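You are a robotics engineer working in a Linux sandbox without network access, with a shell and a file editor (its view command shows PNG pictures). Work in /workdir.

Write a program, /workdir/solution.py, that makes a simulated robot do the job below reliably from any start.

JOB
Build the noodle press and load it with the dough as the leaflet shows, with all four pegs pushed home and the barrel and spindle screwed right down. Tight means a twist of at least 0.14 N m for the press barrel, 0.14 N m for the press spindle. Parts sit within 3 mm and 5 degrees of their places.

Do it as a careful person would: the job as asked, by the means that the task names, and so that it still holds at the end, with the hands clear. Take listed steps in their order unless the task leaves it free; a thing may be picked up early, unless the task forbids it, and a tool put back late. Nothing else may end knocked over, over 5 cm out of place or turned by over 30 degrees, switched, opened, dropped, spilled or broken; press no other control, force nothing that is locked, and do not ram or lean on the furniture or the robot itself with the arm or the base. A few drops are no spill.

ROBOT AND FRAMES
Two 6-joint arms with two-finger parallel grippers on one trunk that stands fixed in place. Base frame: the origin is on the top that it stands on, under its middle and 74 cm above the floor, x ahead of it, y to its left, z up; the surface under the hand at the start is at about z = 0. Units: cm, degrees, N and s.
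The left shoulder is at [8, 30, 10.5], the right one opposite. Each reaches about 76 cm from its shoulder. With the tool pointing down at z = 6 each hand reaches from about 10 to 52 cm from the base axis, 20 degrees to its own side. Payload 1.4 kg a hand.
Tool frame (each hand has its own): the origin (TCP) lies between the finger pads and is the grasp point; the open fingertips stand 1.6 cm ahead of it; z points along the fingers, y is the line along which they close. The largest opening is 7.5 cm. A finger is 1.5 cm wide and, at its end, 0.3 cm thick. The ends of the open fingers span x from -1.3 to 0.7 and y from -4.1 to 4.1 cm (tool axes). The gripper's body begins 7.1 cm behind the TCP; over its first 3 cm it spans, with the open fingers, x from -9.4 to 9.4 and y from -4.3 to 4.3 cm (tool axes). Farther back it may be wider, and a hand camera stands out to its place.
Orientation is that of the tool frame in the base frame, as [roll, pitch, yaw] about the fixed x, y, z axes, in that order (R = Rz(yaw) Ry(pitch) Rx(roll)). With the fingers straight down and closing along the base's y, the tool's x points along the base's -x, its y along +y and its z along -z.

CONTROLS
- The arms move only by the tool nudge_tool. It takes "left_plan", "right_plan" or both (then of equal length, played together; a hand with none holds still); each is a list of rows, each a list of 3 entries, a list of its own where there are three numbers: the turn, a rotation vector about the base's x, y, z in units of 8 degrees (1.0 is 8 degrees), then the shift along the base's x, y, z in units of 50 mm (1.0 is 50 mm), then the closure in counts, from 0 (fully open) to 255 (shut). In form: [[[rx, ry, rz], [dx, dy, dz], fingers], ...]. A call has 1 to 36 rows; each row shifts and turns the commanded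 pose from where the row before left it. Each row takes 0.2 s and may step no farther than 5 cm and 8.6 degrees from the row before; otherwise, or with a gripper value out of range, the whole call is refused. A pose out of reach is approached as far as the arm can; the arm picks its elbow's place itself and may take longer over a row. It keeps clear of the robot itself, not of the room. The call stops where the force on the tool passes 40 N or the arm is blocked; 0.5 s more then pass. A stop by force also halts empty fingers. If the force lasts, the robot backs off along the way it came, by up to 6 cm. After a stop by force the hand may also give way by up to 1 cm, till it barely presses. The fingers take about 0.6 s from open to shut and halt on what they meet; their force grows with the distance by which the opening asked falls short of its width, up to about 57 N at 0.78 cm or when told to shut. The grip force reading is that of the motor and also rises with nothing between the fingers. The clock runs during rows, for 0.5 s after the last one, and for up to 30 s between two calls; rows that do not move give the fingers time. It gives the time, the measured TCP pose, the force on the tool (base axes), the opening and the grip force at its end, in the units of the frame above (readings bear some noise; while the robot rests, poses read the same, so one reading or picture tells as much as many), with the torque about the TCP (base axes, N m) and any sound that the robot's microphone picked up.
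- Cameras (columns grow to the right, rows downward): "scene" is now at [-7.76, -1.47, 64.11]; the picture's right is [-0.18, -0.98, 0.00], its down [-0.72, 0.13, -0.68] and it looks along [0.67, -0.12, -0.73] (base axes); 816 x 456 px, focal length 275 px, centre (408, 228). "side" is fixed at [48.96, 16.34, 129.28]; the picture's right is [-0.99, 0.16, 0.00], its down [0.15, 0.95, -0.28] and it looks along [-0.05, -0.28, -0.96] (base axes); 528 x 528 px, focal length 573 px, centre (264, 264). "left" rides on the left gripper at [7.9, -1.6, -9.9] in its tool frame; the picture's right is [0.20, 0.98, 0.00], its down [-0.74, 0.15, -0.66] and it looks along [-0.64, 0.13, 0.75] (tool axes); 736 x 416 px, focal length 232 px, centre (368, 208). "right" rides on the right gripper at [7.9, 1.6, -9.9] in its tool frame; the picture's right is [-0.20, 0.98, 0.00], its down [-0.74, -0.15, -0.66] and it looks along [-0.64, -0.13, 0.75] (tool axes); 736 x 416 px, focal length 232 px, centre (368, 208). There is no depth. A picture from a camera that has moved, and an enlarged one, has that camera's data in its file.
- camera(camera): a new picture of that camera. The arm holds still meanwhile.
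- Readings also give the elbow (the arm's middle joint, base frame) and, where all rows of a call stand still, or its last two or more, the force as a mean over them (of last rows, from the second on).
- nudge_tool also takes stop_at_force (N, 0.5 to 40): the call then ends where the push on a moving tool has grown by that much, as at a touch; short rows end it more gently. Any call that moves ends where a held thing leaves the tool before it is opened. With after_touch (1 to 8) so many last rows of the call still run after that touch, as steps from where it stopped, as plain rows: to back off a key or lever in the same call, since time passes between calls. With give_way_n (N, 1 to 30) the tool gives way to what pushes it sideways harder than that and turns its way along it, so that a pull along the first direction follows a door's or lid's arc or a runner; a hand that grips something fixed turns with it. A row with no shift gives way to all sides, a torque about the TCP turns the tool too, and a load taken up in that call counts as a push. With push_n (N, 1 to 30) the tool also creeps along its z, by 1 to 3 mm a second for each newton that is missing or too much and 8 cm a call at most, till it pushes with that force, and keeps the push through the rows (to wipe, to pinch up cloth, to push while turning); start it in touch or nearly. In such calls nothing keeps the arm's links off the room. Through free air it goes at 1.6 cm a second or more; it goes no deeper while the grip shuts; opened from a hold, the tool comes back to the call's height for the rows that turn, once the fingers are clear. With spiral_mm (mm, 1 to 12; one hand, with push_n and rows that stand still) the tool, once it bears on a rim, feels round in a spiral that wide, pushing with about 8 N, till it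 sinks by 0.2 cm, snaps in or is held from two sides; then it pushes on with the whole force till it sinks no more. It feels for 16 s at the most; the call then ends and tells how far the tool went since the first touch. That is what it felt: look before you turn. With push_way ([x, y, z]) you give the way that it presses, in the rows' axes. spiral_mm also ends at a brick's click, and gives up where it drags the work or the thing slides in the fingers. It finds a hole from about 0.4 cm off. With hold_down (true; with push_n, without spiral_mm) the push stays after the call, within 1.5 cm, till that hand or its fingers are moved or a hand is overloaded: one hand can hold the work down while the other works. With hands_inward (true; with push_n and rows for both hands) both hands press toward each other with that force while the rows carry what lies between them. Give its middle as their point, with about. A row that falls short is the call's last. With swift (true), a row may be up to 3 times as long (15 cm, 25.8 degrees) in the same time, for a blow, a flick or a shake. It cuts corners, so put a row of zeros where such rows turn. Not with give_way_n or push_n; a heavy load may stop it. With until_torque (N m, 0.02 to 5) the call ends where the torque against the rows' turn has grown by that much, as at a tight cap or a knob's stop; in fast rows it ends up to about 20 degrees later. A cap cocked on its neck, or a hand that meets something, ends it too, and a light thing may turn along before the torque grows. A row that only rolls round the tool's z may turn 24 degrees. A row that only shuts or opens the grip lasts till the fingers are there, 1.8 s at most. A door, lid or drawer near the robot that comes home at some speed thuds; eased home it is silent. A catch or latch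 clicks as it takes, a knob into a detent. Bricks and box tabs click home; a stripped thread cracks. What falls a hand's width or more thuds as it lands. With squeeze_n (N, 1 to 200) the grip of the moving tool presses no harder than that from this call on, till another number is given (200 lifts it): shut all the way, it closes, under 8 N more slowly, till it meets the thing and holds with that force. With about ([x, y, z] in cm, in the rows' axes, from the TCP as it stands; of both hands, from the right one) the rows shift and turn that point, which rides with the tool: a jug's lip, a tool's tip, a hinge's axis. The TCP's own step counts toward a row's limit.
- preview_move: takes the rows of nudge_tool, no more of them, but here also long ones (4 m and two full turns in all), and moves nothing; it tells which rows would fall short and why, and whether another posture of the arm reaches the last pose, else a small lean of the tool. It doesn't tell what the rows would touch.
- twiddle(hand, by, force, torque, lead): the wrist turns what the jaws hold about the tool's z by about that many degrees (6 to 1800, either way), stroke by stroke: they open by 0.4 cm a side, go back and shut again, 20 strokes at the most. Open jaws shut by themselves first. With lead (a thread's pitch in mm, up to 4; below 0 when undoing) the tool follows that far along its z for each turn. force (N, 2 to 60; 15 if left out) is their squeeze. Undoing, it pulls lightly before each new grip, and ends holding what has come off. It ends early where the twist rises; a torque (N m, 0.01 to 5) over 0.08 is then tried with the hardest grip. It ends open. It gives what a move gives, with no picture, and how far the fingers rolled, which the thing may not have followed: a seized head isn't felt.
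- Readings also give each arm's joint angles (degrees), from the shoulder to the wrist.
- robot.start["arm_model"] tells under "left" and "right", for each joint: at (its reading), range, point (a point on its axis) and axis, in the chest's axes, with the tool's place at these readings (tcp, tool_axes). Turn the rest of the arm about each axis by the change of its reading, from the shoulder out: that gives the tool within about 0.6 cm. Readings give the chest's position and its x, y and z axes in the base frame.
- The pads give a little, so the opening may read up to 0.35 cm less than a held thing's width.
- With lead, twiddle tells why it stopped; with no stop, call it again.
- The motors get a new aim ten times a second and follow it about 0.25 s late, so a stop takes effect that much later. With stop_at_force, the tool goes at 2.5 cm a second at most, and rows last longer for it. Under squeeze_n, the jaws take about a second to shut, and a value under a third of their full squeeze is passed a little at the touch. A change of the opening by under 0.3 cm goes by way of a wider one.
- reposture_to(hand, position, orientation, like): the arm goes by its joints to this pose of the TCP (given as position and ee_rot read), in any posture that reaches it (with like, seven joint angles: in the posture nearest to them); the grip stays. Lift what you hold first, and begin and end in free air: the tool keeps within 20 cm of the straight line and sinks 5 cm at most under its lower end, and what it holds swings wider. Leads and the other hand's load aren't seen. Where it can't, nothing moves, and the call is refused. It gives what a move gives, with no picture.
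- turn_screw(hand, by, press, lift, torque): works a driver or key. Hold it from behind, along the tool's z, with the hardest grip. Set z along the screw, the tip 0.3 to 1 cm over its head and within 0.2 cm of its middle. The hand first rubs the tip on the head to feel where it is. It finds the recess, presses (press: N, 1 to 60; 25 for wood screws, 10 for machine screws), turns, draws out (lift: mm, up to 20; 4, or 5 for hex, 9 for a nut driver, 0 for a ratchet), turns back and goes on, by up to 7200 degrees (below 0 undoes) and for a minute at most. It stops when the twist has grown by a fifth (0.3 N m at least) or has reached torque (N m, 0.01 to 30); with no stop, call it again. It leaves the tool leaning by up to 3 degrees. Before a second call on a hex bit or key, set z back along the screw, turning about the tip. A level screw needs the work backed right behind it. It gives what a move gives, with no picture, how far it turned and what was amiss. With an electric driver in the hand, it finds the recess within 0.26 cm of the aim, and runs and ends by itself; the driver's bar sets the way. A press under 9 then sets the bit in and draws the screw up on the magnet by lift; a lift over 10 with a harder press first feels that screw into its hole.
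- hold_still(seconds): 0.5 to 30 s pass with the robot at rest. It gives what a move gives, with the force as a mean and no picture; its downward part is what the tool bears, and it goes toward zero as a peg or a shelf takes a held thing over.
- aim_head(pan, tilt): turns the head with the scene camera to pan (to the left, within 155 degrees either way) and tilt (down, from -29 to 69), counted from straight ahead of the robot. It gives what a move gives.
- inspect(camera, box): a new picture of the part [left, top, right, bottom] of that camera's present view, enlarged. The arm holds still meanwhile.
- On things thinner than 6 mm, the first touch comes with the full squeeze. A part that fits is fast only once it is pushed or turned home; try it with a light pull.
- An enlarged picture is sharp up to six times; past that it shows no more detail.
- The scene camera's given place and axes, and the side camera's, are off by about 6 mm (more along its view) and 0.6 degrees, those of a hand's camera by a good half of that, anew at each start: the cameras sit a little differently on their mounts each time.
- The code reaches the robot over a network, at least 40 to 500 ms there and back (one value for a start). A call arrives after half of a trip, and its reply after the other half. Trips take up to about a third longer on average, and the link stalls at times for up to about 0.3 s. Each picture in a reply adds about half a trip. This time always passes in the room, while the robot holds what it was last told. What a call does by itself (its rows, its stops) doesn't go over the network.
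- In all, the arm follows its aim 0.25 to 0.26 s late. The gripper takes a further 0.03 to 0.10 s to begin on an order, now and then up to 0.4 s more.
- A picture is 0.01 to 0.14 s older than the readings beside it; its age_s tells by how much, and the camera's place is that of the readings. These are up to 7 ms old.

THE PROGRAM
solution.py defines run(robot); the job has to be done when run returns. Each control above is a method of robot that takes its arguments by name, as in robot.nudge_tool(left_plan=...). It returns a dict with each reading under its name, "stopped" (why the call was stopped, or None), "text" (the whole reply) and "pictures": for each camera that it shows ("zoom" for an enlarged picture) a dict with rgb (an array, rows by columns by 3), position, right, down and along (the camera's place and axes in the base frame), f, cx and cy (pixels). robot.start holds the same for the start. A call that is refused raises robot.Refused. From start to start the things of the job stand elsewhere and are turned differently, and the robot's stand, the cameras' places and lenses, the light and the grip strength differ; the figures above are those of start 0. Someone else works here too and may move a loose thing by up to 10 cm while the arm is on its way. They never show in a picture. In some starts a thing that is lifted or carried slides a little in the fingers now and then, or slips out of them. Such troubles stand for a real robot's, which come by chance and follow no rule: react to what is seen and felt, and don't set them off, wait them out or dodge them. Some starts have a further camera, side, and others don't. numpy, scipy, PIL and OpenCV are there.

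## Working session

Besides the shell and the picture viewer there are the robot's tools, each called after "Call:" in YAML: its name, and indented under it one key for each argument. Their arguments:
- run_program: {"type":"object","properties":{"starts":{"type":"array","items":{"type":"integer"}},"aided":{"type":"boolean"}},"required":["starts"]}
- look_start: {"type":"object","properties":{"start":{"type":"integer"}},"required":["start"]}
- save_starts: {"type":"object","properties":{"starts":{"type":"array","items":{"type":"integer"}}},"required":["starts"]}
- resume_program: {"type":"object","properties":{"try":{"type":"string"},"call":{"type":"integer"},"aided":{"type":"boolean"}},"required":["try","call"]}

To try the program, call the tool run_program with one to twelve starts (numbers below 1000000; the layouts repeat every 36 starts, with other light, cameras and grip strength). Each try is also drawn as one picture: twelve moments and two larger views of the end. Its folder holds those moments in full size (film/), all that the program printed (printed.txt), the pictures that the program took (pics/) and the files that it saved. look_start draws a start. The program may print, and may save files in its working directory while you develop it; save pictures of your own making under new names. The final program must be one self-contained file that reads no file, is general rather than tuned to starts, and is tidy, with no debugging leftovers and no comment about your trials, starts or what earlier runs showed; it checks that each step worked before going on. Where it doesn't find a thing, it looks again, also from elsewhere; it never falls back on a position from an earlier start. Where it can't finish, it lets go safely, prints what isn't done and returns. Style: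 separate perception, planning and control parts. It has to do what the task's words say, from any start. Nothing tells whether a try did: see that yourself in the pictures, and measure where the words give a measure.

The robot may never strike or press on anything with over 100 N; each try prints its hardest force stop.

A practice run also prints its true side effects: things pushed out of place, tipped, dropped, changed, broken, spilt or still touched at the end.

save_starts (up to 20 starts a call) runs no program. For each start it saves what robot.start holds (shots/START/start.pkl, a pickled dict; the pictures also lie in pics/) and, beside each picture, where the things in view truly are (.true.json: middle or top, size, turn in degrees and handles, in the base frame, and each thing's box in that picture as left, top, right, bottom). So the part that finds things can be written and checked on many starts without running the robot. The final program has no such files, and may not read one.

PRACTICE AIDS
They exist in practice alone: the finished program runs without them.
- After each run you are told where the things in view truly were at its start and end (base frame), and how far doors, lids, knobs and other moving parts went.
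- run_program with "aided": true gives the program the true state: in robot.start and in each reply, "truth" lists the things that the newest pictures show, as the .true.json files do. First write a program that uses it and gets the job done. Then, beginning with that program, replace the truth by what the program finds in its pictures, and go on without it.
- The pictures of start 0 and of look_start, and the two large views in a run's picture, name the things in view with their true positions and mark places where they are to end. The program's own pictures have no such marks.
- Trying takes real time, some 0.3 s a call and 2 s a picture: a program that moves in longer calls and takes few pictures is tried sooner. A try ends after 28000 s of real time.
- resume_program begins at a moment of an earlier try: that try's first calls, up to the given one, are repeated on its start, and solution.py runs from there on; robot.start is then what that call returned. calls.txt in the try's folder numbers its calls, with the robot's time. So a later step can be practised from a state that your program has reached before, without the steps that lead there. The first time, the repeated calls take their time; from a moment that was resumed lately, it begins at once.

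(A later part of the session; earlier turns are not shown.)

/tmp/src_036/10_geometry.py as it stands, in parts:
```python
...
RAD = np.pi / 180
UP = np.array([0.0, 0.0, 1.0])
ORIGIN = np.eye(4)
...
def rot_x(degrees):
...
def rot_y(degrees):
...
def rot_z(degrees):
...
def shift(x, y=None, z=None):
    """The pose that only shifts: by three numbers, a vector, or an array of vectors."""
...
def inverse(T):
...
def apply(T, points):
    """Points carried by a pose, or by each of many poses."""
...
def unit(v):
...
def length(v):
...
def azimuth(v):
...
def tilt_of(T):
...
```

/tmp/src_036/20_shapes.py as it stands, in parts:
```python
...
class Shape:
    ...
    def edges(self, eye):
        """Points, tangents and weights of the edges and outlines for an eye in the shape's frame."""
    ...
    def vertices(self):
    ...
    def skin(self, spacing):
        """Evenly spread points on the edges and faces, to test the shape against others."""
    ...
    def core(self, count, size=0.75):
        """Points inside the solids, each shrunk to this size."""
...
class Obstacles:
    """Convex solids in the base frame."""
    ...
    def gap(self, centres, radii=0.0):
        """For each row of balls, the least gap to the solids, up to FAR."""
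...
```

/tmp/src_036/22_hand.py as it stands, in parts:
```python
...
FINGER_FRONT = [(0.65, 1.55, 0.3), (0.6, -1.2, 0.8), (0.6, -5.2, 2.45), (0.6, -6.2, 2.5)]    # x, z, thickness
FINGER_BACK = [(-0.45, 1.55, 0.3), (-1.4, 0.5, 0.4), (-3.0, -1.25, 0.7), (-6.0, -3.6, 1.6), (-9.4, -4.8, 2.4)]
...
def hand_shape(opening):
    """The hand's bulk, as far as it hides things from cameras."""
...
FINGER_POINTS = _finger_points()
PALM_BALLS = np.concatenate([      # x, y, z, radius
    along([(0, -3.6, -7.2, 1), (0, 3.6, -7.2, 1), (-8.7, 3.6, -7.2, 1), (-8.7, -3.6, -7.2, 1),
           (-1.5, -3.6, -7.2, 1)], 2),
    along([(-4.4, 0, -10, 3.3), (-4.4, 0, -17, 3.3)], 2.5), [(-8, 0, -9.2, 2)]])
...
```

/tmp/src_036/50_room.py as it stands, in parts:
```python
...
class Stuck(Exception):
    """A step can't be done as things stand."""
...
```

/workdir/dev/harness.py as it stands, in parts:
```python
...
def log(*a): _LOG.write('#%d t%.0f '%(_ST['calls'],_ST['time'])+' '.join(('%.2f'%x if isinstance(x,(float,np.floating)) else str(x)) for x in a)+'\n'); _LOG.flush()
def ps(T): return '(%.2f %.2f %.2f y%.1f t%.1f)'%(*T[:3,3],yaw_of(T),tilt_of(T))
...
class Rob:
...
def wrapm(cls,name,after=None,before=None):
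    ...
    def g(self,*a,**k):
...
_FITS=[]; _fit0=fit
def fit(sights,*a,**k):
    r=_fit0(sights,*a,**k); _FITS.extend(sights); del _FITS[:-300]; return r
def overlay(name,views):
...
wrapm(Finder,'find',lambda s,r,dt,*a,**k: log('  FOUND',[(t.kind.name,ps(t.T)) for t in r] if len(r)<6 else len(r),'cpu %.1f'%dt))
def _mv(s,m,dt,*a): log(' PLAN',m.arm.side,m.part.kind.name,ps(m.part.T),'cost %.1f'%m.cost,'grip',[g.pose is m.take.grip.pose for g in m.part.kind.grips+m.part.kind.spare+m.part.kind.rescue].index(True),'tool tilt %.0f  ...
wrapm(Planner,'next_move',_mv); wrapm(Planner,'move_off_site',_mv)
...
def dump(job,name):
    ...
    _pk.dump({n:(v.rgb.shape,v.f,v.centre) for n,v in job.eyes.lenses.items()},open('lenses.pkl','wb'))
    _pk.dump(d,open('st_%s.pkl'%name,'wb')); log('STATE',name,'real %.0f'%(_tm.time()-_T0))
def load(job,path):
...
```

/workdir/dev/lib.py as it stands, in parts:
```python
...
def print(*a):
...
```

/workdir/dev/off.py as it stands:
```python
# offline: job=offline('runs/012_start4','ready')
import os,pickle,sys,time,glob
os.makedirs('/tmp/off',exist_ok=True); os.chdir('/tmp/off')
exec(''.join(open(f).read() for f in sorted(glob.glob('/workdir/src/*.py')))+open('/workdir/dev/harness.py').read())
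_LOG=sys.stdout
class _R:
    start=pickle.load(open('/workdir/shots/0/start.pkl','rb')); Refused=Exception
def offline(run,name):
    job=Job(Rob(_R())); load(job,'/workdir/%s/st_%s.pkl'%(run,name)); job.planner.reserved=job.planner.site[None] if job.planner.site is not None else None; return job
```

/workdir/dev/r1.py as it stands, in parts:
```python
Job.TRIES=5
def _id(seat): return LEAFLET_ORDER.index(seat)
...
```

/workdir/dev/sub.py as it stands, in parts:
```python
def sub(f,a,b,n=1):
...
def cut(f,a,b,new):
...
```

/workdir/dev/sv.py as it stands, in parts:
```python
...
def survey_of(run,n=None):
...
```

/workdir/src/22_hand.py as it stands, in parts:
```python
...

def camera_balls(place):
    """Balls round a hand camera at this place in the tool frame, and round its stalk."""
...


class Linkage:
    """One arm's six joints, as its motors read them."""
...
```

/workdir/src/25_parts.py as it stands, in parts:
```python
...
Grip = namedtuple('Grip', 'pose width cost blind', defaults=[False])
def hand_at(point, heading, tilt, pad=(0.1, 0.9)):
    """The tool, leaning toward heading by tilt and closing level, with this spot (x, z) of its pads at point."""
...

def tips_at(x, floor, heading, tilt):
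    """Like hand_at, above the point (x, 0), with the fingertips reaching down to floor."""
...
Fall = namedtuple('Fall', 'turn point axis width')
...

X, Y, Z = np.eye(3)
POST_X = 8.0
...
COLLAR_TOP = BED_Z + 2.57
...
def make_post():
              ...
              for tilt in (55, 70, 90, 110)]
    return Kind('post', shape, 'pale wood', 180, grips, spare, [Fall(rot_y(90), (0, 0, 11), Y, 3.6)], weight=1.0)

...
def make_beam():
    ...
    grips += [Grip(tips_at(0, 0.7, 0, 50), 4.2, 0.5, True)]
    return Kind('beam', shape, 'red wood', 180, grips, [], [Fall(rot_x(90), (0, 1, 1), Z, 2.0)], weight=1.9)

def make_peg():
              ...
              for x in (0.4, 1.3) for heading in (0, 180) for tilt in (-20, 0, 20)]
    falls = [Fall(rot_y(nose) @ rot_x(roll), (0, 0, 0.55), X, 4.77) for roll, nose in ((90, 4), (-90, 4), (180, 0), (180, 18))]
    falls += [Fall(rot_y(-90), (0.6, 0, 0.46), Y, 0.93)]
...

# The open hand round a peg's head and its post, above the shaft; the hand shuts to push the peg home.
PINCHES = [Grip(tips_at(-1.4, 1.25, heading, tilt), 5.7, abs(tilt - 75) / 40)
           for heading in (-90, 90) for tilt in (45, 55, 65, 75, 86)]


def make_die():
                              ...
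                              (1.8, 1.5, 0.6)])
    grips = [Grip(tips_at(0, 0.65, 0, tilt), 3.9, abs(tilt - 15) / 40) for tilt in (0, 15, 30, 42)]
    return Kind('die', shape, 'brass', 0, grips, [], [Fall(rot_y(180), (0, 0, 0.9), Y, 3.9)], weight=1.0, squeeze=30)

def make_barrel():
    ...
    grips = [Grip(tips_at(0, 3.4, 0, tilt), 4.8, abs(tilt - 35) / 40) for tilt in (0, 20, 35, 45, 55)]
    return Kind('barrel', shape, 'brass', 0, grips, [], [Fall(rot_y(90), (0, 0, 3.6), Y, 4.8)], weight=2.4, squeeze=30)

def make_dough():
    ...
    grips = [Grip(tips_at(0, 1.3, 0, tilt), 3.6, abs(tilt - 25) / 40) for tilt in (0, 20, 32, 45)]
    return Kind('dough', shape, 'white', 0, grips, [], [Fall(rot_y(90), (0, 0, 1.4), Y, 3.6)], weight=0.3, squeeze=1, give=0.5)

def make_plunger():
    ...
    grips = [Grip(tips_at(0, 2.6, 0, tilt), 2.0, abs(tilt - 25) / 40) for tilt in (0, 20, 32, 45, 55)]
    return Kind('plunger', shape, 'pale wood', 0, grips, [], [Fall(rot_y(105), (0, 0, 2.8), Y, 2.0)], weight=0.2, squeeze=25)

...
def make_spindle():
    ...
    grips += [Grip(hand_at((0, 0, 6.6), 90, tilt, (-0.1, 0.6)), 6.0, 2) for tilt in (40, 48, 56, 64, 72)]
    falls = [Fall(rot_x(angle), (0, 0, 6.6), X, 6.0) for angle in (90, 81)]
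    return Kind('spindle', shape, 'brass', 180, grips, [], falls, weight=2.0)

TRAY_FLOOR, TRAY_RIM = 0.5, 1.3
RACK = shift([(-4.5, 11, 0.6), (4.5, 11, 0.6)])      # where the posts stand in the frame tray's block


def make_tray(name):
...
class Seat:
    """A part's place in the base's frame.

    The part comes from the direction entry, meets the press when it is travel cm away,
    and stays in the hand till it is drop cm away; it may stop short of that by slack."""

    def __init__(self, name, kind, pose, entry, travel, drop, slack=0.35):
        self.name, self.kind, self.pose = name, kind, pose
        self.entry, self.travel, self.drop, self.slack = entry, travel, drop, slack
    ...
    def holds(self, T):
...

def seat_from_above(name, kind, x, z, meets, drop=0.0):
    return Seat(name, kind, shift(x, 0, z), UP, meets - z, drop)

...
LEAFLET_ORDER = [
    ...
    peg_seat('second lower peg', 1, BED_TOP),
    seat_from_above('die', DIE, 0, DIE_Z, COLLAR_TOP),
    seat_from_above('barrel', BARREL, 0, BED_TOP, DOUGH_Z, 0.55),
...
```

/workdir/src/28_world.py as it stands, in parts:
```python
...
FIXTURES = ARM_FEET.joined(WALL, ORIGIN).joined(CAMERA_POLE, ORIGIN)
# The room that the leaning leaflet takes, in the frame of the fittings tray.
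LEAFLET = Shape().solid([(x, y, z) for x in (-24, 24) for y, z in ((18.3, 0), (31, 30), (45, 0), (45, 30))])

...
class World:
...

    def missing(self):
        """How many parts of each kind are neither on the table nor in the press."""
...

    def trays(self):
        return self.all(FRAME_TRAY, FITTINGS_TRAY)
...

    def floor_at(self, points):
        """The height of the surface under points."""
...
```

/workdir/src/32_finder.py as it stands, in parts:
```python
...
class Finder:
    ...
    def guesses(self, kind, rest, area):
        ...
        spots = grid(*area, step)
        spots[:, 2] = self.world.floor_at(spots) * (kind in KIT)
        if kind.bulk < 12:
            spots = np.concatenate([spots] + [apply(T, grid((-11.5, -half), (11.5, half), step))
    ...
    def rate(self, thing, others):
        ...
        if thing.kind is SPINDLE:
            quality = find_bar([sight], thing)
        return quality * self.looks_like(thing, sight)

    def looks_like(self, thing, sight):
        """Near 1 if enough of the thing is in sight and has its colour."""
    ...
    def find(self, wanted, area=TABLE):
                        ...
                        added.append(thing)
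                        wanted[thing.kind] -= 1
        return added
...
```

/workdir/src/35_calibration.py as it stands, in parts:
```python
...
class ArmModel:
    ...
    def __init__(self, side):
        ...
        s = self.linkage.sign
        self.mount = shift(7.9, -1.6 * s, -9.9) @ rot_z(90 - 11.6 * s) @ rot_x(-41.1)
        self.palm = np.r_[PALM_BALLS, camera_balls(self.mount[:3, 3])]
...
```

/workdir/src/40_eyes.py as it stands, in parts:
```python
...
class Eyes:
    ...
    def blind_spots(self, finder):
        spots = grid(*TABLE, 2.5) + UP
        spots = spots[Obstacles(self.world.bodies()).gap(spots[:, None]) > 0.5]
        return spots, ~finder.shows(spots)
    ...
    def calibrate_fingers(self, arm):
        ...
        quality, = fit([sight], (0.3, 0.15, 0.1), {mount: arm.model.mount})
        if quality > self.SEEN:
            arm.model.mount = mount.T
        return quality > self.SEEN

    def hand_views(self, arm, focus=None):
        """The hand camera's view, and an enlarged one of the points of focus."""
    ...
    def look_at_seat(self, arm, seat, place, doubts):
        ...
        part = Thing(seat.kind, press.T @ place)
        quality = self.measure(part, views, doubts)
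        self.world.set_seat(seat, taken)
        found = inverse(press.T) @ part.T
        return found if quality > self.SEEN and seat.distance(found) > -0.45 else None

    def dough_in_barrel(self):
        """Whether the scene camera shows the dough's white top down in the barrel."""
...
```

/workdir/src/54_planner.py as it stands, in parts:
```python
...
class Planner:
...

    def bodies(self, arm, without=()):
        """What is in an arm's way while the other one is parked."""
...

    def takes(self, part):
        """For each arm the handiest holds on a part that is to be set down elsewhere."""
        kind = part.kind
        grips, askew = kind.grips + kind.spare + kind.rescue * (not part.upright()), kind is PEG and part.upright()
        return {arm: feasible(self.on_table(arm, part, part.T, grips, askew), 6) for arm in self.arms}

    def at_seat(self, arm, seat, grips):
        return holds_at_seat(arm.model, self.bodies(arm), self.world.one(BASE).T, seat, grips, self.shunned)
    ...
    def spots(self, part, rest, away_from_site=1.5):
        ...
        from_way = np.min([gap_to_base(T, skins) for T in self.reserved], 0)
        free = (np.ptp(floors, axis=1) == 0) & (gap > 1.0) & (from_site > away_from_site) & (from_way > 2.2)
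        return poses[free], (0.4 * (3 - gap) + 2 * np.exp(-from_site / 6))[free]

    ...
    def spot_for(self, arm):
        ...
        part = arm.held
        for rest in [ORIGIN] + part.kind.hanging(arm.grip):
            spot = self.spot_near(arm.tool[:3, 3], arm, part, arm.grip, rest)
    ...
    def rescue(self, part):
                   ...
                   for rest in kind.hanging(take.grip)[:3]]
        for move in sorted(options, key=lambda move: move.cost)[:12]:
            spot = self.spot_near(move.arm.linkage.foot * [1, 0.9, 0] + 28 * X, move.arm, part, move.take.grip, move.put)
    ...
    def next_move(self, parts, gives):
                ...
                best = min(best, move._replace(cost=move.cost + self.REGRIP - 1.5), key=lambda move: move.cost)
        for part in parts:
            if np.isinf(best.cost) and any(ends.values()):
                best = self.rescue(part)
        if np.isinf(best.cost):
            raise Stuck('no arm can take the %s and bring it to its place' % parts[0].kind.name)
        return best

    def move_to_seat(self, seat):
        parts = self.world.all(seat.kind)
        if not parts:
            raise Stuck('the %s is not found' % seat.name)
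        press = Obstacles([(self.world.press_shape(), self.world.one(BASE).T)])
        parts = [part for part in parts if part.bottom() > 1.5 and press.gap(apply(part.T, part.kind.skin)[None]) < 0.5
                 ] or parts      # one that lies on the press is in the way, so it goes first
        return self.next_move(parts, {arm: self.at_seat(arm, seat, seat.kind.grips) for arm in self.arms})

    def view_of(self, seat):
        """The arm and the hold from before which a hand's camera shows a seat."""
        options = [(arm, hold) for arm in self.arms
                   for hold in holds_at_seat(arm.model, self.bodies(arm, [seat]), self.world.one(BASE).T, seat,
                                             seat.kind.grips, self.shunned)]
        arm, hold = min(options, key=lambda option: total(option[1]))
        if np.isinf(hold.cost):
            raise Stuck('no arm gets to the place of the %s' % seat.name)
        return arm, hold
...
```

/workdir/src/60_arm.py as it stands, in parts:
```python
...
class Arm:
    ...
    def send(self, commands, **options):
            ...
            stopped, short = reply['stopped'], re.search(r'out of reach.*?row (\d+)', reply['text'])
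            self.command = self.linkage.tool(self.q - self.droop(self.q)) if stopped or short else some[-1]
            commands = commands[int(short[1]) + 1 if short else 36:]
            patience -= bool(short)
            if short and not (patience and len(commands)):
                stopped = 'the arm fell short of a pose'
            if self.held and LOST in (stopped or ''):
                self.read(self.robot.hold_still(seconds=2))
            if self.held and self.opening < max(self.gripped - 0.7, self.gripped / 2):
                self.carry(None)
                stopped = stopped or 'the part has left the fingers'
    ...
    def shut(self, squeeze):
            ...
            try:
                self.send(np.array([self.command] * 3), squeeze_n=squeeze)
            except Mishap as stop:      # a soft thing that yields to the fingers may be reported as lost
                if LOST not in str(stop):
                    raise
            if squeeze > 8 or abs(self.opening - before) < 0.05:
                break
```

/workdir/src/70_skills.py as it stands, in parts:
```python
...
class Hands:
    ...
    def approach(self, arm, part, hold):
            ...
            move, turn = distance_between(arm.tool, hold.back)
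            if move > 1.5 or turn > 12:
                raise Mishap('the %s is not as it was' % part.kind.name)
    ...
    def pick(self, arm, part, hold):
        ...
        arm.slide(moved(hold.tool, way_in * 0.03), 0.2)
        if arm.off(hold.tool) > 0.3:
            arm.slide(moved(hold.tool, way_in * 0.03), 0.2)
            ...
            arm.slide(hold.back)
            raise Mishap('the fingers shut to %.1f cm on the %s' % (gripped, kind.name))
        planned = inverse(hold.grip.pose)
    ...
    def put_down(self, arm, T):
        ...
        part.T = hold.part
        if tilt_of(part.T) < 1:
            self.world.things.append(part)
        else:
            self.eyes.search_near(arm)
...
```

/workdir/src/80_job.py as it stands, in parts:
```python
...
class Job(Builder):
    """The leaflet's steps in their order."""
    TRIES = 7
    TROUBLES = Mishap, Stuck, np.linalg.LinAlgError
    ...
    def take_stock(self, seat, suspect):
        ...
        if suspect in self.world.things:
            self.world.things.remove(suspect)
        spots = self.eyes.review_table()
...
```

View /workdir/pics/a.jpg

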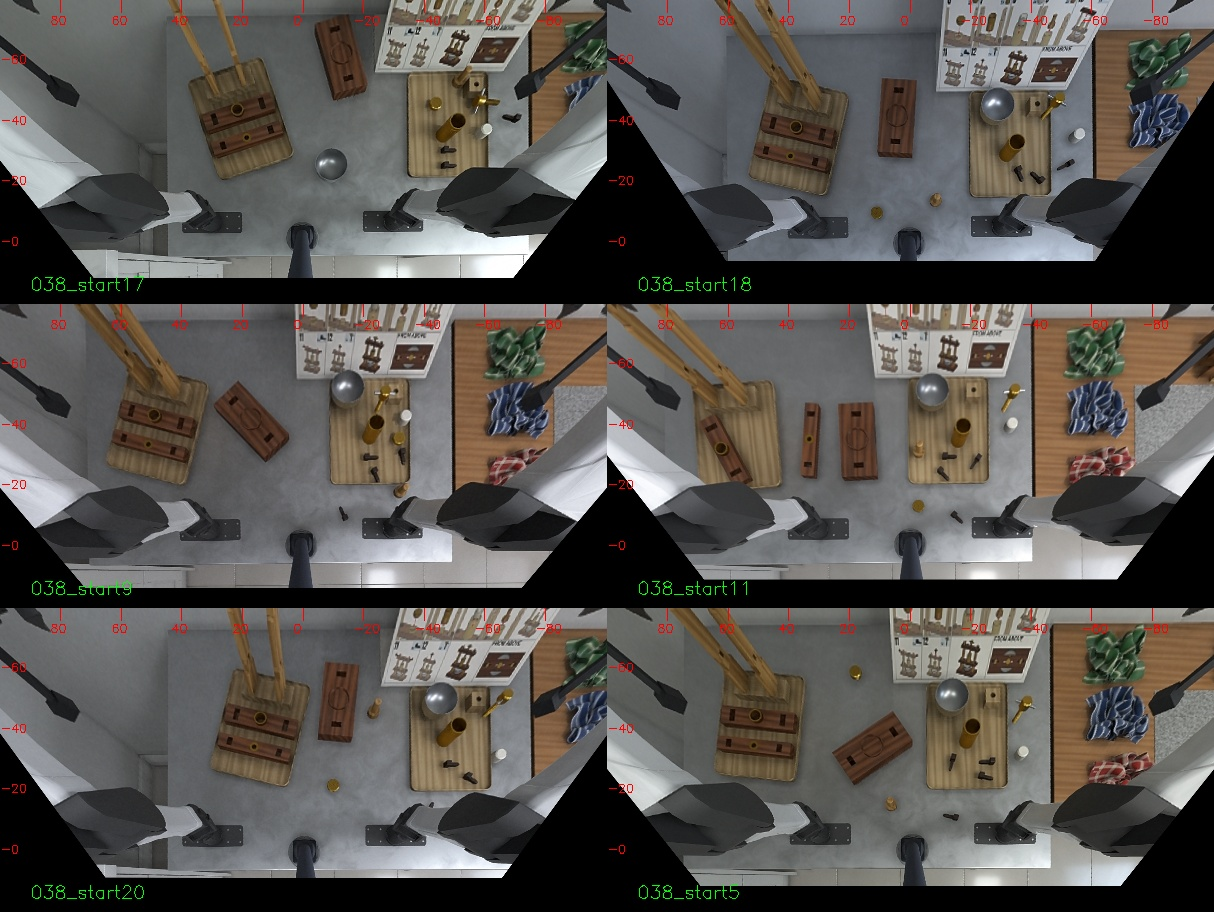

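```bash
cd /workdir; export OMP_NUM_THREADS=1; rm -rf /tmp/src_038; cp -r src /tmp/src_038; cat dev/sub.py; sed -n 1,252p src/30_fit.py | grep -v "^$" | head -240
```

```text
def sub(f,a,b,n=1):
    import glob
    f=glob.glob('/workdir/src/%s*.py'%f)[0] if f[0].isdigit() else '/workdir/'+f
    s=open(f).read(); assert a in s,(f,a[:80]); open(f,'w').write(s.replace(a,b,n))
def cut(f,a,b,new):
    "replaces from marker a up to (not including) marker b; b None = end of file"
    import glob
    f=glob.glob('/workdir/src/%s*.py'%f)[0] if f[0].isdigit() else '/workdir/'+f
    s=open(f).read(); i=s.index(a); j=s.index(b,i+1) if b else len(s); open(f,'w').write(s[:i]+new+s[j:])
# ======================================================================
# Perception: fitting the models to the edges in pictures
# ======================================================================
class View:
    """A picture with the place of the camera that took it."""
    COLOUR_AXES = np.array([[0.3, 0.5, 0.2], [1.3, -1.3, 0.0], [0.5, 0.5, -1.0]])
    FINE = 16      # steps of a smoothed picture in one grey level
    def __init__(self, picture, camera, covers=(), riders=()):
        self.rgb = picture['rgb']
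        self.f = float(picture['f'])
        self.centre = np.array([picture['cx'], picture['cy']], float) - 0.5
        self.size = np.array(self.rgb.shape[1::-1])
        self.camera = camera
        self.covers = list(covers)     # (shape, pose, margin) of what may stand in the way
        self.riders = list(riders)     # the same for what rides with the camera, in its frame
        self._smooth, self._edges = {}, {}
    def seen_from(self, camera, covers):
        """The same picture in another frame."""
        other = copy.copy(self)
        other.camera, other.covers, other.riders = camera, covers, list(self.riders)
        return other
    @property
    def eye(self):
        return self.camera.T[:3, 3]
    def local(self, points):
        return (np.asarray(points, float) - self.eye) @ self.camera.T[:3, :3]
    def project(self, points):
        p = self.local(points)
        return self.centre + self.f * p[..., :2] / np.maximum(p[..., 2:], 1e-3)
    def rays(self, pixels):
        p = (np.asarray(pixels, float) - self.centre) / self.f
        return np.concatenate([p, np.ones(p.shape[:-1] + (1,))], -1) @ self.camera.T[:3, :3].T
    def on_plane(self, pixels, z):
        rays = self.rays(pixels)
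        return self.eye + rays * ((z - self.eye[2]) / np.minimum(rays[..., 2:], -1e-3))
    def inside(self, pixels, border=3):
        return np.all((pixels >= border) & (pixels <= self.size - 1 - border), -1)
    def pixels_per_cm(self, point):
        return self.f / max(self.local(point)[2], 3.0)
    def smooth(self, blur):
        """Brightness and two colour differences, blurred by about so many pixels."""
        blur = 0.7 * 1.6 ** max(0, round(np.log(max(blur, 0.7) / 0.7) / np.log(1.6)))
        if blur not in self._smooth:
            image = cv2.transform(self.rgb.astype(np.int16), self.FINE * self.COLOUR_AXES)
            self._smooth[blur] = cv2.GaussianBlur(image, (0, 0), blur)
        return self._smooth[blur]
    def edge_map(self, cell):
        """The edges, in cells of about so many pixels."""
        level = max(0, round(np.log(max(cell, 1)) / np.log(1.6)))
        if level not in self._edges:
            self._edges[level] = EdgeMap(self, 1.6 ** level)
        return self._edges[level]
    def covered(self, points):
        hidden = np.zeros(len(points), bool)
        for shape, T, margin in self.covers + [(shape, self.camera.T @ T, m) for shape, T, m in self.riders]:
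            back = inverse(T)
            hidden |= shape.hides(apply(back, self.eye), apply(back, points), margin)
        return hidden
class EdgeMap:
    """Coarse maps of edge strength by direction, for searching a wider area."""
    DIRECTIONS = 8
    def __init__(self, view, cell):
        self.cell = cell
        image = cv2.resize(view.smooth(0.7 * cell), None, fx=1 / cell, fy=1 / cell)
        gx, gy = (cv2.Sobel(image, cv2.CV_32F, *d) / (3 * view.FINE) for d in ((1, 0), (0, 1)))
        xx, xy, yy = (gx * gx).sum(2), (gx * gy).sum(2), (gy * gy).sum(2)
        total = np.sqrt(xx + yy)
        maps = []
        for angle in np.arange(self.DIRECTIONS) * np.pi / self.DIRECTIONS:
            c, s = float(np.cos(angle)), float(np.sin(angle))
            aligned = (c * c * xx + 2 * c * s * xy + s * s * yy) / (xx + yy + 1e-3)
            strength = total / (total + 20) * aligned ** 3
            maps.append(np.pad(cv2.GaussianBlur(strength, (0, 0), 0.8) - 0.6 * cv2.GaussianBlur(strength, (0, 0), 4), 1))
        self.maps = np.array(maps, np.float16)
    def at(self, pixels, tangents):
        """How strong an edge there is at these pixels along these tangents."""
        cells = np.clip((pixels + 0.5) / self.cell + 1, 0, np.array(self.maps.shape[:0:-1]) - 1).astype(int)
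        ways = np.round(np.arctan2(tangents[..., 0], -tangents[..., 1]) / np.pi * self.DIRECTIONS).astype(int)
        return self.maps[ways % self.DIRECTIONS, cells[..., 1], cells[..., 0]].astype(np.float32)
def sample(image, pixels):
    """The image's values at pixels given as an array of shape (rows, columns, 2)."""
    return cv2.remap(image, pixels.astype(np.float32), None, cv2.INTER_LINEAR, borderMode=cv2.BORDER_REPLICATE)
class Sight:
    """One shape as one view shows it."""
    CONTRAST = 9.0      # a step of so many grey levels counts as half an edge
    def __init__(self, view, shape, pose, others=()):
        self.view, self.shape, self.pose = view, shape, pose
        self.others = others           # (shape, estimate) of fitted things that may hide this one
    def trace(self):
        """Works out which edge points are in sight, and their normals in the picture."""
        view, T = self.view, self.pose.T
        eye = apply(inverse(T), view.eye)
        points, tangents, weights = self.shape.edges(eye)
        world = apply(T, points)
        pixels = view.project(world)
        along = view.project(world + 0.1 * tangents @ T[:3, :3].T) - pixels
        stretch = np.linalg.norm(along, axis=1) * view.local(world)[:, 2] / (0.1 * view.f)
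        keep = np.flatnonzero(view.inside(pixels) & (view.local(world)[:, 2] > 2) & (stretch > 0.15))
        keep = keep[~self.shape.hides(eye, points[keep])]
        keep = keep[~self.hidden(world[keep])]
        self.points, self.pixels = points[keep], pixels[keep]
        self.along = unit(along[keep])
        self.normals = self.along[:, ::-1] * [-1, 1]
        outline = self.shape.on_outline(eye, self.points, tangents[keep])
        self.weights = np.where(outline, 1.0, 0.6 * weights[keep]) * np.minimum(stretch[keep] + 0.2, 1)
        self.support = np.zeros(len(keep))
        return len(keep)
    def hidden(self, points):
        """Which points lie behind other things."""
        hidden = self.view.covered(points)
        for shape, other in self.others:
            back = inverse(other.T)
            hidden |= shape.hides(apply(back, self.view.eye), apply(back, points))
        return hidden
    def search(self, reach):
        """Finds the three strongest edges within reach (pixels) across each point."""
        step = max(reach / 8, 0.6)
        count = int(np.ceil(reach / step)) + 3
        offsets = np.arange(-count, count + 1) * step
        image = self.view.smooth(step * 0.8)
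        line = self.pixels[:, None] + offsets[None, :, None] * self.normals[:, None]
        values = sum(sample(image, line + k * max(step, 1.5) * self.along[:, None]) / (3 * View.FINE) for k in (-1, 0, 1))
        rise = np.linalg.norm(values[:, 4:] + values[:, 3:-1] - values[:, 1:-3] - values[:, :-4], axis=2) / 2
        left, mid, right = rise[:, :-2], rise[:, 1:-1], rise[:, 2:]
        peaks = np.where((mid >= left) & (mid > right), mid, 0)
        fine = 0.5 * (left - right) / np.minimum(left - 2 * mid + right, -1e-3)
        best = np.argsort(-peaks, axis=1)[:, :3]
        found = np.take_along_axis(peaks, best, 1)
        self.offsets = np.take_along_axis(offsets[3:-3] + np.clip(fine, -0.5, 0.5) * step, best, 1)
        self.strengths = (found / (found + self.CONTRAST)) ** 2
    def equations(self, sigma):
        """Residuals, their weights, and their gradients with respect to the world points."""
        view = self.view
        world = apply(self.pose.T, self.points)
        local = view.local(world)
        residuals = np.sum((view.project(world) - self.pixels) * self.normals, 1)[:, None] - self.offsets
        likely = self.strengths * np.exp(-0.5 * (residuals / sigma) ** 2)
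        share = likely / (likely.sum(1, keepdims=True) + 0.08)
        self.support = share.sum(1)
        residual = (share * residuals).sum(1) / np.maximum(self.support, 1e-9)
        slope = np.c_[self.normals, -np.sum(self.normals * local[:, :2], 1) / local[:, 2]] * view.f / local[:, 2:]
        return world, residual, self.weights * self.support, slope @ view.camera.T[:3, :3].T
    def quality(self):
        """The share of the outline and of the marked edges that the picture bears out."""
        if self.weights.sum() < 6:
            return 0.0
        return float(self.weights @ self.support / self.weights.sum())
    def scale(self):
        return self.view.pixels_per_cm(apply(self.pose.T, self.shape.vertices().mean(0)))
def fit(sights, reaches=(0.4, 0.2, 0.1), priors=None):
    """Moves the unknown poses of things and cameras till the models lie on the pictures' edges.
    Each estimate ends with its new covariance. priors maps an estimate to the pose that it
    is expected at, if that is not where it begins."""
    unknown = []
    for sight in sights:
        for estimate in (sight.pose, sight.view.camera):
            if estimate.cov is not None and estimate not in unknown:
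                unknown.append(estimate)
    slot = {estimate: slice(6 * k, 6 * k + 6) for k, estimate in enumerate(unknown)}
    expected = {estimate: (priors or {}).get(estimate, estimate.T).copy() for estimate in unknown}
    stiffness = {estimate: np.linalg.inv(estimate.cov) for estimate in unknown}
    size = 6 * len(unknown)
    H = None
    for stage, reach in enumerate(reaches):
        seen = [sight for sight in sights if sight.trace()]
        pixels = [max(reach * sight.scale(), 2.4 + 1.2 * (len(reaches) - 1 - stage)) for sight in seen]
        for sight, span in zip(seen, pixels):
            sight.search(span)
        for share in (0.6, 0.45, 0.35, 0.3):
            H, g = np.zeros((size, size)), np.zeros(size)
            for estimate in unknown:
                H[slot[estimate], slot[estimate]] = stiffness[estimate]
                g[slot[estimate]] = stiffness[estimate] @ step_between(expected[estimate], estimate.T)
            for sight, span in zip(seen, pixels):
                world, residual, weight, slope = sight.equations(share * span)
                J = np.zeros((len(world), size))
                for estimate, sign in ((sight.pose, 1), (sight.view.camera, -1)):
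                    if estimate in slot:
                        J[:, slot[estimate]] = sign * np.c_[np.cross(world - estimate.T[:3, 3], slope), slope]
                weight = weight / (0.9 ** 2 + (0.04 * sight.scale()) ** 2)
                H += J.T @ (J * weight[:, None])
                g += J.T @ (weight * residual)
            if size:
                step = -np.linalg.solve(H, g)
                for estimate in unknown:
                    estimate.T = moved(estimate.T, step[slot[estimate]])
    if size:
        cov = np.linalg.inv(H)
        for estimate in unknown:
            estimate.cov = cov[slot[estimate], slot[estimate]]
    return [sight.quality() for sight in sights]
def align(sights, estimate, count=1200):
    """Searches all that its covariance allows for the pose of a camera or thing that lays the sights on edges."""
    sights = [sight for sight in sights if sight.trace()]
    if not sights:
        return
    view, random = sights[0].view, np.random.default_rng(0)
    points = np.concatenate([apply(sight.pose.T, sight.points) for sight in sights])
    tangents, weights = (np.concatenate([getattr(sight, name) for sight in sights]) for name in ('along', 'weights'))
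    chosen = random.permutation(len(points))[:350]
    points, tangents, weights = points[chosen], tangents[chosen], weights[chosen]
    root = np.linalg.cholesky(estimate.cov)
    def pixels(draws):
        motions = moved(estimate.T, draws @ root.T) @ inverse(estimate.T)
        return view.project(apply(inverse(motions) if estimate is view.camera else motions, points))
    draws = np.r_[np.zeros((1, 6)), 1.2 * random.normal(size=(count, 6))]
    scatter = np.median(np.linalg.norm(pixels(draws[:50]) - view.project(points), axis=-1))
    for width in (0.45, 0.3, 0.2, 0.12, 0.07):
        edges = view.edge_map(np.clip(0.3 * width * scatter, 1.5, 8))
        score = edges.at(pixels(draws), tangents) @ weights / (weights.sum() + 10) - 0.002 * np.sum(draws ** 2, 1)
        best = draws[np.argsort(-score)[:count // 30]]
        draws = np.r_[best, np.repeat(best, 12, 0) + width * random.normal(size=(12 * len(best), 6))]
    estimate.T = moved(estimate.T, root @ best[0])
```

```bash
cd /workdir; export OMP_NUM_THREADS=1; python - <<'E'
exec(open('/workdir/dev/sub.py').read())
# hand
sub('22','''def camera_balls(place):''','''CAMERA_PLACE = np.array([7.9, 1.6, -9.9])      # on the right hand; the left one is its mirror image


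def camera_balls(place):''')
sub('22','''class Linkage:''','''def hand_height(T, opening):
    """How high the lowest point of a hand and its camera is, with the tool at T."""
    finger = FINGER_POINTS + [0, opening / 2, 0]
    balls = np.r_[PALM_BALLS, camera_balls(CAMERA_PLACE * [1, 0, 1])]
    return min(apply(T, np.r_[finger, finger * [1, -1, 1]])[:, 2].min(),
               np.min(apply(T, balls[:, :3])[:, 2] - balls[:, 3]) - 0.3)


class Linkage:''')
sub('22','''])}


CAMERA_PLACE''','''])}
CAMERA_PLACE''')
sub('35','shift(7.9, -1.6 * s, -9.9)','shift(CAMERA_PLACE * [1, -s, 1])')
# parts
cut('25','def tips_at','X, Y, Z = np.eye(3)','''def lowest_tip(T):
    return apply(T, [(x, 0, z) for x, z, _ in (FINGER_FRONT[0], FINGER_BACK[0])])[:, 2].min()


def tips_at(x, floor, heading, tilt):
    """Like hand_at, above the point (x, 0), with the fingertips reaching down to floor."""
    T = hand_at((x, 0, 0), heading, tilt)
    return shift(0, 0, floor - lowest_tip(T)) @ T


def hand_over(point, floor, heading, tilt):
    """Like hand_at, with the pads as deep round the point as a floor lets them come."""
    T = hand_at(point, heading, tilt, (-0.2, 0.2) if point[2] - floor > 1.3 else (0.1, 0.9))
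    return shift(0, 0, max(floor + 0.22 - lowest_tip(T), 0)) @ T


LEANS = (-28, -18, 0, 20, 36, 46)      # how far the tool can lean when its fingertips are at the table

# A spot at which a part that has fallen over can be taken, and the axis along which the fingers shut there.
Handle = namedtuple('Handle', 'point axis width')


class Kind:
    """A sort of thing. period is its symmetry about z in degrees, 0 if it is round.

    It is gripped with the force squeeze, under which a soft thing gets narrower by up to give.
    The spare grips only serve to move it from an awkward place; falls are the turns in which it may come to lie."""

    def __init__(self, name, shape, colour, period, grips=(), spare=(), falls=(), handles=(),
                 weight=0.0, squeeze=200.0, give=0.0):
        self.name, self.shape, self.colour, self.period = name, shape, colour, period
        self.weight, self.squeeze, self.give = weight, squeeze, give
        self.grips, self.spare, self.handles = list(grips), list(spare), handles
        self.turns = rot_z(np.arange(0, 360, period or 15))
        self.rests = [ORIGIN] + [self.laid(turn) for turn in falls]
        corners = shape.vertices()
        self.skin = shape.skin(max(0.9, np.ptp(corners, axis=0).max() / 14))
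        self.core = shape.core(30)
        self.bulk = length(np.ptp(corners, axis=0))
        foot = np.ptp(corners[corners[:, 2] < 0.1, :2], axis=0).min() / 2
        self.steady = 0.8 * np.arctan2(foot, self.core[:, 2].mean()) / RAD      # from this tilt it rights itself

    def laid(self, turn):
        """The thing turned so, with its lowest point on a surface and its middle over the origin."""
        middle = apply(turn, self.shape.middle())
        return shift(-middle[0], -middle[1], -apply(turn, self.shape.vertices())[:, 2].min()) @ turn

    def rescue_grips(self, T):
        """Grips from above on the thing as it lies at T."""
        corners, grips = apply(T, self.shape.vertices()), []
        for handle in self.handles:
            across = min((T @ self.turns)[:, :3, :3] @ handle.axis, key=lambda axis: abs(axis[2]))
            if abs(across[2]) < 0.55:
                width = min(handle.width, np.ptp(corners[:, :2] @ unit(across[:2])))
                hand = hand_shape(width + 0.5)
                for side, lean in itertools.product((-90, 90), LEANS):
                    tool = hand_over(apply(T, handle.point), corners[:, 2].min(), azimuth(across) + side, lean)
                    if Obstacles([(hand, tool)]).gap(apply(T, self.skin)[None])[0] > 0:
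                        grips.append(Grip(inverse(T) @ tool, width, 0.5))
        return grips

    def falls_to(self, T):
        """The tilt at which the thing comes to rest when it is let go at T, and how far it tips on the way."""
        if tilt_of(T) < self.steady or len(self.rests) == 1:
            return 0.0, tilt_of(T)
        tips, tilt = min((np.arccos(min(np.max((rest @ self.turns)[:, 2, :3] @ T[2, :3]), 1)) / RAD, tilt_of(rest))
                         for rest in self.rests[1:])
        return tilt, tips

    def hanging(self, grip):
        """Cost and pose of the ways to let the thing go from a grip just over a surface, the best first."""
        tools = [rot_y(180 - lean) @ rot_x(swing) for lean in LEANS + (-58, -48, -38, 10, 54, 62) for swing in (0, -38, 38)]
        options = []
        for T in [ORIGIN] + [self.laid(tool @ inverse(grip.pose)) for tool in tools]:
            drop = max(0.1 - hand_height(T @ grip.pose, grip.width + 1.8), 0)
            if drop < 1.2:
                tilt, tips = self.falls_to(T)
                options.append((tilt / 8 + tips / 15 + 2 * drop, shift(1.2 * drop * UP) @ T if drop else T))
        return sorted(options, key=lambda option: option[0])


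''')
sub('25',"grips, spare, [Fall(rot_y(90), (0, 0, 11), Y, 3.6)], weight=1.0)","grips, spare, [rot_y(90)], [Handle((0, 0, 11), Y, 3.6)], weight=1.0)")
sub('25',"grips, [], [Fall(rot_x(90), (0, 1, 1), Z, 2.0)], weight=1.9)","grips, [], [rot_x(90)], [Handle((0, 0, 1), Z, 2.0)], weight=1.9)")
cut('25',"    falls = [Fall(rot_y(nose)","\n\n\n# The open hand",'''    falls = [rot_y(nose) @ rot_x(roll) for roll, nose in ((90, 4), (-90, 4), (180, 0), (180, 18), (0, -90))]
    handles = [Handle((0, 0, 0.55), X, 4.77), Handle((0.6, 0, 0.46), Y, 0.93), Handle((-1.6, 0, 0.9), Y, 1.55),
               Handle((-1.6, 0, 0.9), Z, 1.75)]
    return Kind('peg', shape, 'dark wood', 360, grips, spare, falls, handles, weight=0.1)''')
sub('25',"Grip(tips_at(0, 0.65, 0, tilt), 3.9","Grip(tips_at(0, 0.75, 0, tilt), 3.9")
sub('25',"grips, [], [Fall(rot_y(180), (0, 0, 0.9), Y, 3.9)], weight=1.0, squeeze=30)","grips, [], [rot_y(180)], [Handle((0, 0, 0.9), Y, 3.9)], weight=1.0, squeeze=30)")
sub('25',"grips, [], [Fall(rot_y(90), (0, 0, 3.6), Y, 4.8)], weight=2.4, squeeze=30)","grips, [], [rot_y(90)], [Handle((0, 0, 3.6), Y, 4.8)],\n                weight=2.4, squeeze=30)")
sub('25',"grips, [], [Fall(rot_y(90), (0, 0, 1.4), Y, 3.6)], weight=0.3, squeeze=1, give=0.5)","grips, [], [rot_y(90)], [Handle((0, 0, 1.6), Y, 3.6)],\n                weight=0.3, squeeze=1, give=0.5)")
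sub('25',"grips, [], [Fall(rot_y(105), (0, 0, 2.8), Y, 2.0)], weight=0.2, squeeze=25)","grips, [], [rot_y(105)],\n                [Handle((0, 0, 3.3), Y, 2.0), Handle((0, 0, 0.9), Y, 3.8)], weight=0.2, squeeze=25)")
cut('25',"    falls = [Fall(rot_x(angle)","\n\n\nTRAY_FLOOR",'''    handles = [Handle((0, 0, 6.6), X, 6.0)] + [Handle((0, 0, z), None, 1.3) for z in (2.5, 4.0)]
    return Kind('spindle', shape, 'brass', 180, grips, [], [rot_x(90), rot_x(81)], handles, weight=2.0)''')
sub('25','''            across = min((T @ self.turns)[:, :3, :3] @ handle.axis, key=lambda axis: abs(axis[2]))
''','''            across = unit(np.cross(T[:3, 2], UP) + 1e-6 * T[:3, 1]) if handle.axis is None else T[:3, :3] @ handle.axis
''')
sub('25','and the axis along which the fingers shut there.\n','and the axis along which the fingers shut there;\n# a round spot has none.\n')
for a in ("Handle((0, 0, 0.9), Y, 3.9)","Handle((0, 0, 3.6), Y, 4.8)","Handle((0, 0, 1.6), Y, 3.6)","Handle((0, 0, 3.3), Y, 2.0)","Handle((0, 0, 0.9), Y, 3.8)"): sub('25',a,a.replace('Y','None'))
sub('25',"def seat_from_above(name, kind, x, z, meets, drop=0.0):\n    return Seat(name, kind, shift(x, 0, z), UP, meets - z, drop)","def seat_from_above(name, kind, x, z, meets, drop=0.0, slack=0.35):\n    return Seat(name, kind, shift(x, 0, z), UP, meets - z, drop, slack)")
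sub('25',"drop, slack=0.35):\n        self.name","drop, slack):\n        self.name")
sub('25',"DIE_Z, COLLAR_TOP),","DIE_Z, COLLAR_TOP, slack=0.46),")
# world
sub('28','''in the base's frame

    def all''','''in the base's frame
        self.doubts = []      # small things that weren't there when a hand came for them

    def all''')
cut('28','    def missing','    def trays','''    def distrust(self, thing):
        self.things.remove(thing)
        if thing.kind.bulk < 12:
            self.doubts.append(thing)

    def doubts_about(self, thing):
        """How often a hand has come in vain for such a thing at this place."""
        return sum(other.kind is thing.kind and length(other.centre - thing.centre) < 1.5 for other in self.doubts)

    def missing(self):
        """How many parts of each kind are neither surely on the table nor in the press."""
        known = [thing.kind for thing in self.things if not self.doubts_about(thing)] + [seat.kind for seat in self.seated]
        return {kind: count - known.count(kind) for kind, count in KIT.items() if count > known.count(kind)}

''')
cut('28','    def floor_at','    def bodies','''    def over_table(self, points, margin):
        """Which points lie over the table top, at least so far from its edges."""
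        over = np.ones(np.shape(points)[:-1], bool)
        for tray in self.all(FITTINGS_TRAY):
            local = apply(inverse(tray.T), points)[..., :2]
            over &= np.all((local > TABLE_TOP[0] + margin) & (local < TABLE_TOP[1] - margin), -1)
        return over

    def floor_at(self, points, inset=0.0):
        """The height of the surface under points; the trays count as smaller by inset."""
        floor = np.zeros(np.shape(points)[:-1])
        for tray in self.trays():
            local = np.abs(apply(inverse(tray.T), points)) + inset
            floor = np.where((local[..., 0] < 12.8) & (local[..., 1] < 16.8), TRAY_FLOOR, floor)
        return floor

    def set_on_floor(self, thing, way):
        """Slides a thing that is near the floor along a way till it just touches."""
        corners = apply(thing.T, thing.shape.vertices())
        height = np.min(corners[:, 2] - self.floor_at(corners, 0.8))
        if height < 1.5:
            thing.T = shift(-height * way / way[2]) @ thing.T

''')
sub('28','''# The room that the leaning leaflet takes, in the frame of the fittings tray.
''','''# The table's corners, and the room that the leaning leaflet takes, in the frame of the fittings tray.
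TABLE_TOP = np.array([(-92.5, -42), (27.5, 36)])
''')
# finder
sub('32','''        spots[:, 2] = self.world.floor_at(spots) * (kind in KIT)
''','''        spots = spots[self.world.over_table(spots, 1.5)]
        spots[:, 2] = self.world.floor_at(spots) * (kind in KIT)
''')
sub('32','''            quality = find_bar([sight], thing)
''','''            quality = find_bar([sight], thing)
        if not thing.upright():
            self.world.set_on_floor(thing, self.view.eye - thing.centre)
''')
sub('32','wanted[thing.kind] -= 1','wanted[thing.kind] -= not self.world.doubts_about(thing)')
# eyes
sub('40','''        spots = spots[Obstacles(self.world.bodies()).gap(spots[:, None]) > 0.5]''','''        spots = spots[self.world.over_table(spots, 1.5) & (Obstacles(self.world.bodies()).gap(spots[:, None]) > 0.5)]''')
sub('40','''        if quality > self.SEEN:
            thing.T = estimate.T
''','''        if quality > self.SEEN:
            thing.T = estimate.T
            if not thing.upright():
                self.world.set_on_floor(thing, views[0].eye - thing.centre)
''')
sub('40','''        quality = self.measure(part, views, doubts)
        self.world.set_seat(seat, taken)
        found = inverse(press.T) @ part.T
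''','''        quality = self.measure(part, views, doubts)
        found = inverse(press.T) @ part.T
        if taken is None or not seat.holds(found):
            quality *= Finder(views[0], self.world).looks_like(part, Sight(views[0], None, None, [(press.shape, press)]))
        self.world.set_seat(seat, taken)
''')
# planner
cut('54','    def takes','    def at_seat','''    def all_takes(self, arm, part):
        """The holds on a part that is to be set down elsewhere, the handiest first."""
        kind = part.kind
        grips = kind.grips + kind.spare + ([] if part.upright() else kind.rescue_grips(part.T))
        return feasible(self.on_table(arm, part, part.T, grips, kind is PEG and part.upright()), 30)

    def takes(self, part):
        """For each arm the handiest holds in which a part can be set down upright."""
        return {arm: [take for take in self.all_takes(arm, part) if hand_height(take.grip.pose, 0) > 0][:6]
                for arm in self.arms}

''')
sub('54','''        free = (np.ptp(floors, axis=1) == 0) & (gap > 1.0) & (from_site > away_from_site) & (from_way > 2.2)
''','''        free = ((np.ptp(floors, axis=1) == 0) & self.world.over_table(skins, 5).all(1) & (gap > 1.0)
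                & (from_site > away_from_site) & (from_way > 2.2))
''')
sub('54','for rest in [ORIGIN] + part.kind.hanging(arm.grip):','for _, rest in part.kind.hanging(arm.grip)[:8]:')
cut('54','''        kind = part.kind
        options = [Move(total(take) + tilt''','        for move in sorted(options','''        options = [Move(total(take) + cost, arm, part, take, rest) for arm in self.arms
                   for take in self.all_takes(arm, part) for cost, rest in part.kind.hanging(take.grip)[:3]]
''')
cut('54','''        for part in parts:
            if np.isinf(best.cost)''','    def view_of','''        for part in parts:
            if np.isinf(best.cost) and any(ends.values()):
                best = self.rescue(part)
        return best

    def move_to_seat(self, seat):
        """The next move for a seat. A part that lies on the press is in the way and goes first, a doubtful one last."""
        parts = self.world.all(seat.kind)
        if not parts:
            raise Stuck('the %s is not found' % seat.name)
        press = Obstacles([(self.world.press_shape(), self.world.one(BASE).T)])
        gives = {arm: self.at_seat(arm, seat, seat.kind.grips) for arm in self.arms}

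        def rank(part):
            on_press = part.bottom() > 1.5 and press.gap(apply(part.T, part.kind.skin)[None])[0] < 0.5
            return self.world.doubts_about(part), not on_press

        for _, group in itertools.groupby(sorted(parts, key=rank), rank):
            move = self.next_move(list(group), gives)
            if np.isfinite(move.cost):
                return move
        raise Stuck('no arm can take the %s and bring it to its place' % seat.kind.name)

''')
# arm
cut('60','''            self.command = self.linkage.tool(self.q - self.droop(self.q)) if stopped or short''','''            if self.held and LOST in''','''            self.command = self.linkage.tool(self.q - self.droop(self.q)) if stopped or short else some[-1]
            if LOST in (stopped or '') and not self.held and patience:      # it is known, or no part was carried
                commands, patience = commands[int(re.search(r'row (\\d+)|$', stopped)[1] or 1) - 1:], patience - 1
                continue
            commands = commands[int(short[1]) + 1 if short else 36:]
            patience -= bool(short)
            if short and not (patience > 0 and len(commands)):
                stopped = 'the arm fell short of a pose'
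''')
cut('60','''            try:
                self.send(np.array([self.command] * 3), squeeze_n''','            if squeeze > 8','''            self.send(np.array([self.command] * 3), squeeze_n=squeeze)
''')
# skills
sub('70','if move > 1.5 or turn > 12:','if move > 1.5 or turn > 12 or tilt_of(motion) > 7:')
sub('70','if arm.off(hold.tool) > 0.3:','if arm.off(hold.tool) > 0.25:')
sub('70',"raise Mishap('the fingers shut to %.1f cm on the %s' % (gripped, kind.name))","raise Mishap('the fingers shut to %.1f cm on the %s' % (gripped, kind.name), part if gripped < 0.4 else None)")
sub('70','''        if tilt_of(part.T) < 1:
''','''        if tilt_of(part.T) < 1:
            self.world.set_on_floor(part, UP)
''')
sub('80','self.world.things.remove(suspect)','self.world.distrust(suspect)')
sub('80','TRIES = 7','TRIES = 9')
# harness
sub('dev/harness.py','_FITS.extend(sights); del _FITS[:-300]','_FITS.extend(s for s in sights if s.view.size[0]<1000); del _FITS[:-120]')
sub('dev/harness.py',"'grip',[g.pose is m.take.grip.pose for g in m.part.kind.grips+m.part.kind.spare+m.part.kind.rescue].index(True),","'grip',([g.pose is m.take.grip.pose for g in m.part.kind.grips+m.part.kind.spare]+[True]).index(True),'w%.1f'%m.take.grip.width,")
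sub('dev/harness.py',"def _mv(s,m,dt,*a): log(","def _mv(s,m,dt,*a): m.arm and log(")
sub('dev/harness.py',"log('STATE',name,'real %.0f'%(_tm.time()-_T0))","log('STATE',name,'real %.0f'%(_tm.time()-_T0),'rss',__import__('resource').getrusage(0).ru_maxrss//1024)")
sub('dev/harness.py',"Job.TRIES=5","wrapm(Finder,'looks_like',lambda s,r,dt,t,si: _ST.setdefault('q',[]).append('col=%.2f'%r) if si.shape is None else None)")
E
cat > /tmp/t1.py <<'E'
exec(open('/workdir/dev/sv.py').read())
print({k.name:round(k.steady,1) for k in KIT})
job=offline('runs/038_start17','t12'); sp=job.world.one(SPINDLE); print(ps(sp.T),sp.centre,sp.T[:3,0])
t=time.time(); m=job.planner.move_to_seat(LEAFLET_ORDER[-1]); print(time.time()-t)
job=offline('runs/038_start9','t12'); W=job.world; W.things.remove(W.one(SPINDLE))
for a in job.arms: a.q=a.aim=Planner.PARK.copy()
wide,tiles=survey_of('038_start9',-1); v=View(stitch(wide,tiles,8/3),job.eyes.scene,job.eyes.arm_covers())
Finder(v,W).find(W.missing()); sp=W.one(SPINDLE); print(sp.centre,sp.T[:3,0])
m=job.planner.move_to_seat(LEAFLET_ORDER[-1])
E
python /tmp/t1.py
```

```text
{'base': np.float64(58.9), 'bed': np.float64(56.0), 'beam': np.float64(49.6), 'post': np.float64(1.7), 'bowl': np.float64(41.3), 'barrel': np.float64(27.8), 'die': np.float64(45.6), 'spindle': np.float64(5.2), 'dough': np.float64(35.3), 'plunger': np.float64(34.9), 'peg': np.float64(35.1)}
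(45.94 -64.12 0.25 y176.5 t87.6) [ 46.09 -60.28   0.41] [-0.89  0.05 -0.44]
#594 t0  PLAN right spindle (45.94 -64.12 0.25 y176.5 t87.6) cost 12.7 grip 20 w1.3 tool tilt 20 head -92 put (34.06 -28.00 0.60 y-100.7 t67.6) cpu 1.0
1.0365538597106934
#606 t0   FOUND [('spindle', '(39.07 -21.05 1.13 y89.2 t77.5)')] cpu 3.2
[ 42.82 -20.73   1.97] [ 0.01  0.91 -0.41]
#606 t0  PLAN right spindle (39.07 -21.05 1.13 y89.2 t77.5) cost 11.8 grip 20 w1.3 tool tilt 36 head 5 put (34.18 -28.94 1.08 y107.5 t63.8) cpu 0.6Traceback (most recent call last):
  File "<stdin>", line 280, in <module>
  File "<string>", line 4, in sub
AssertionError: ('/workdir/dev/harness.py', 'Job.TRIES=5')
```

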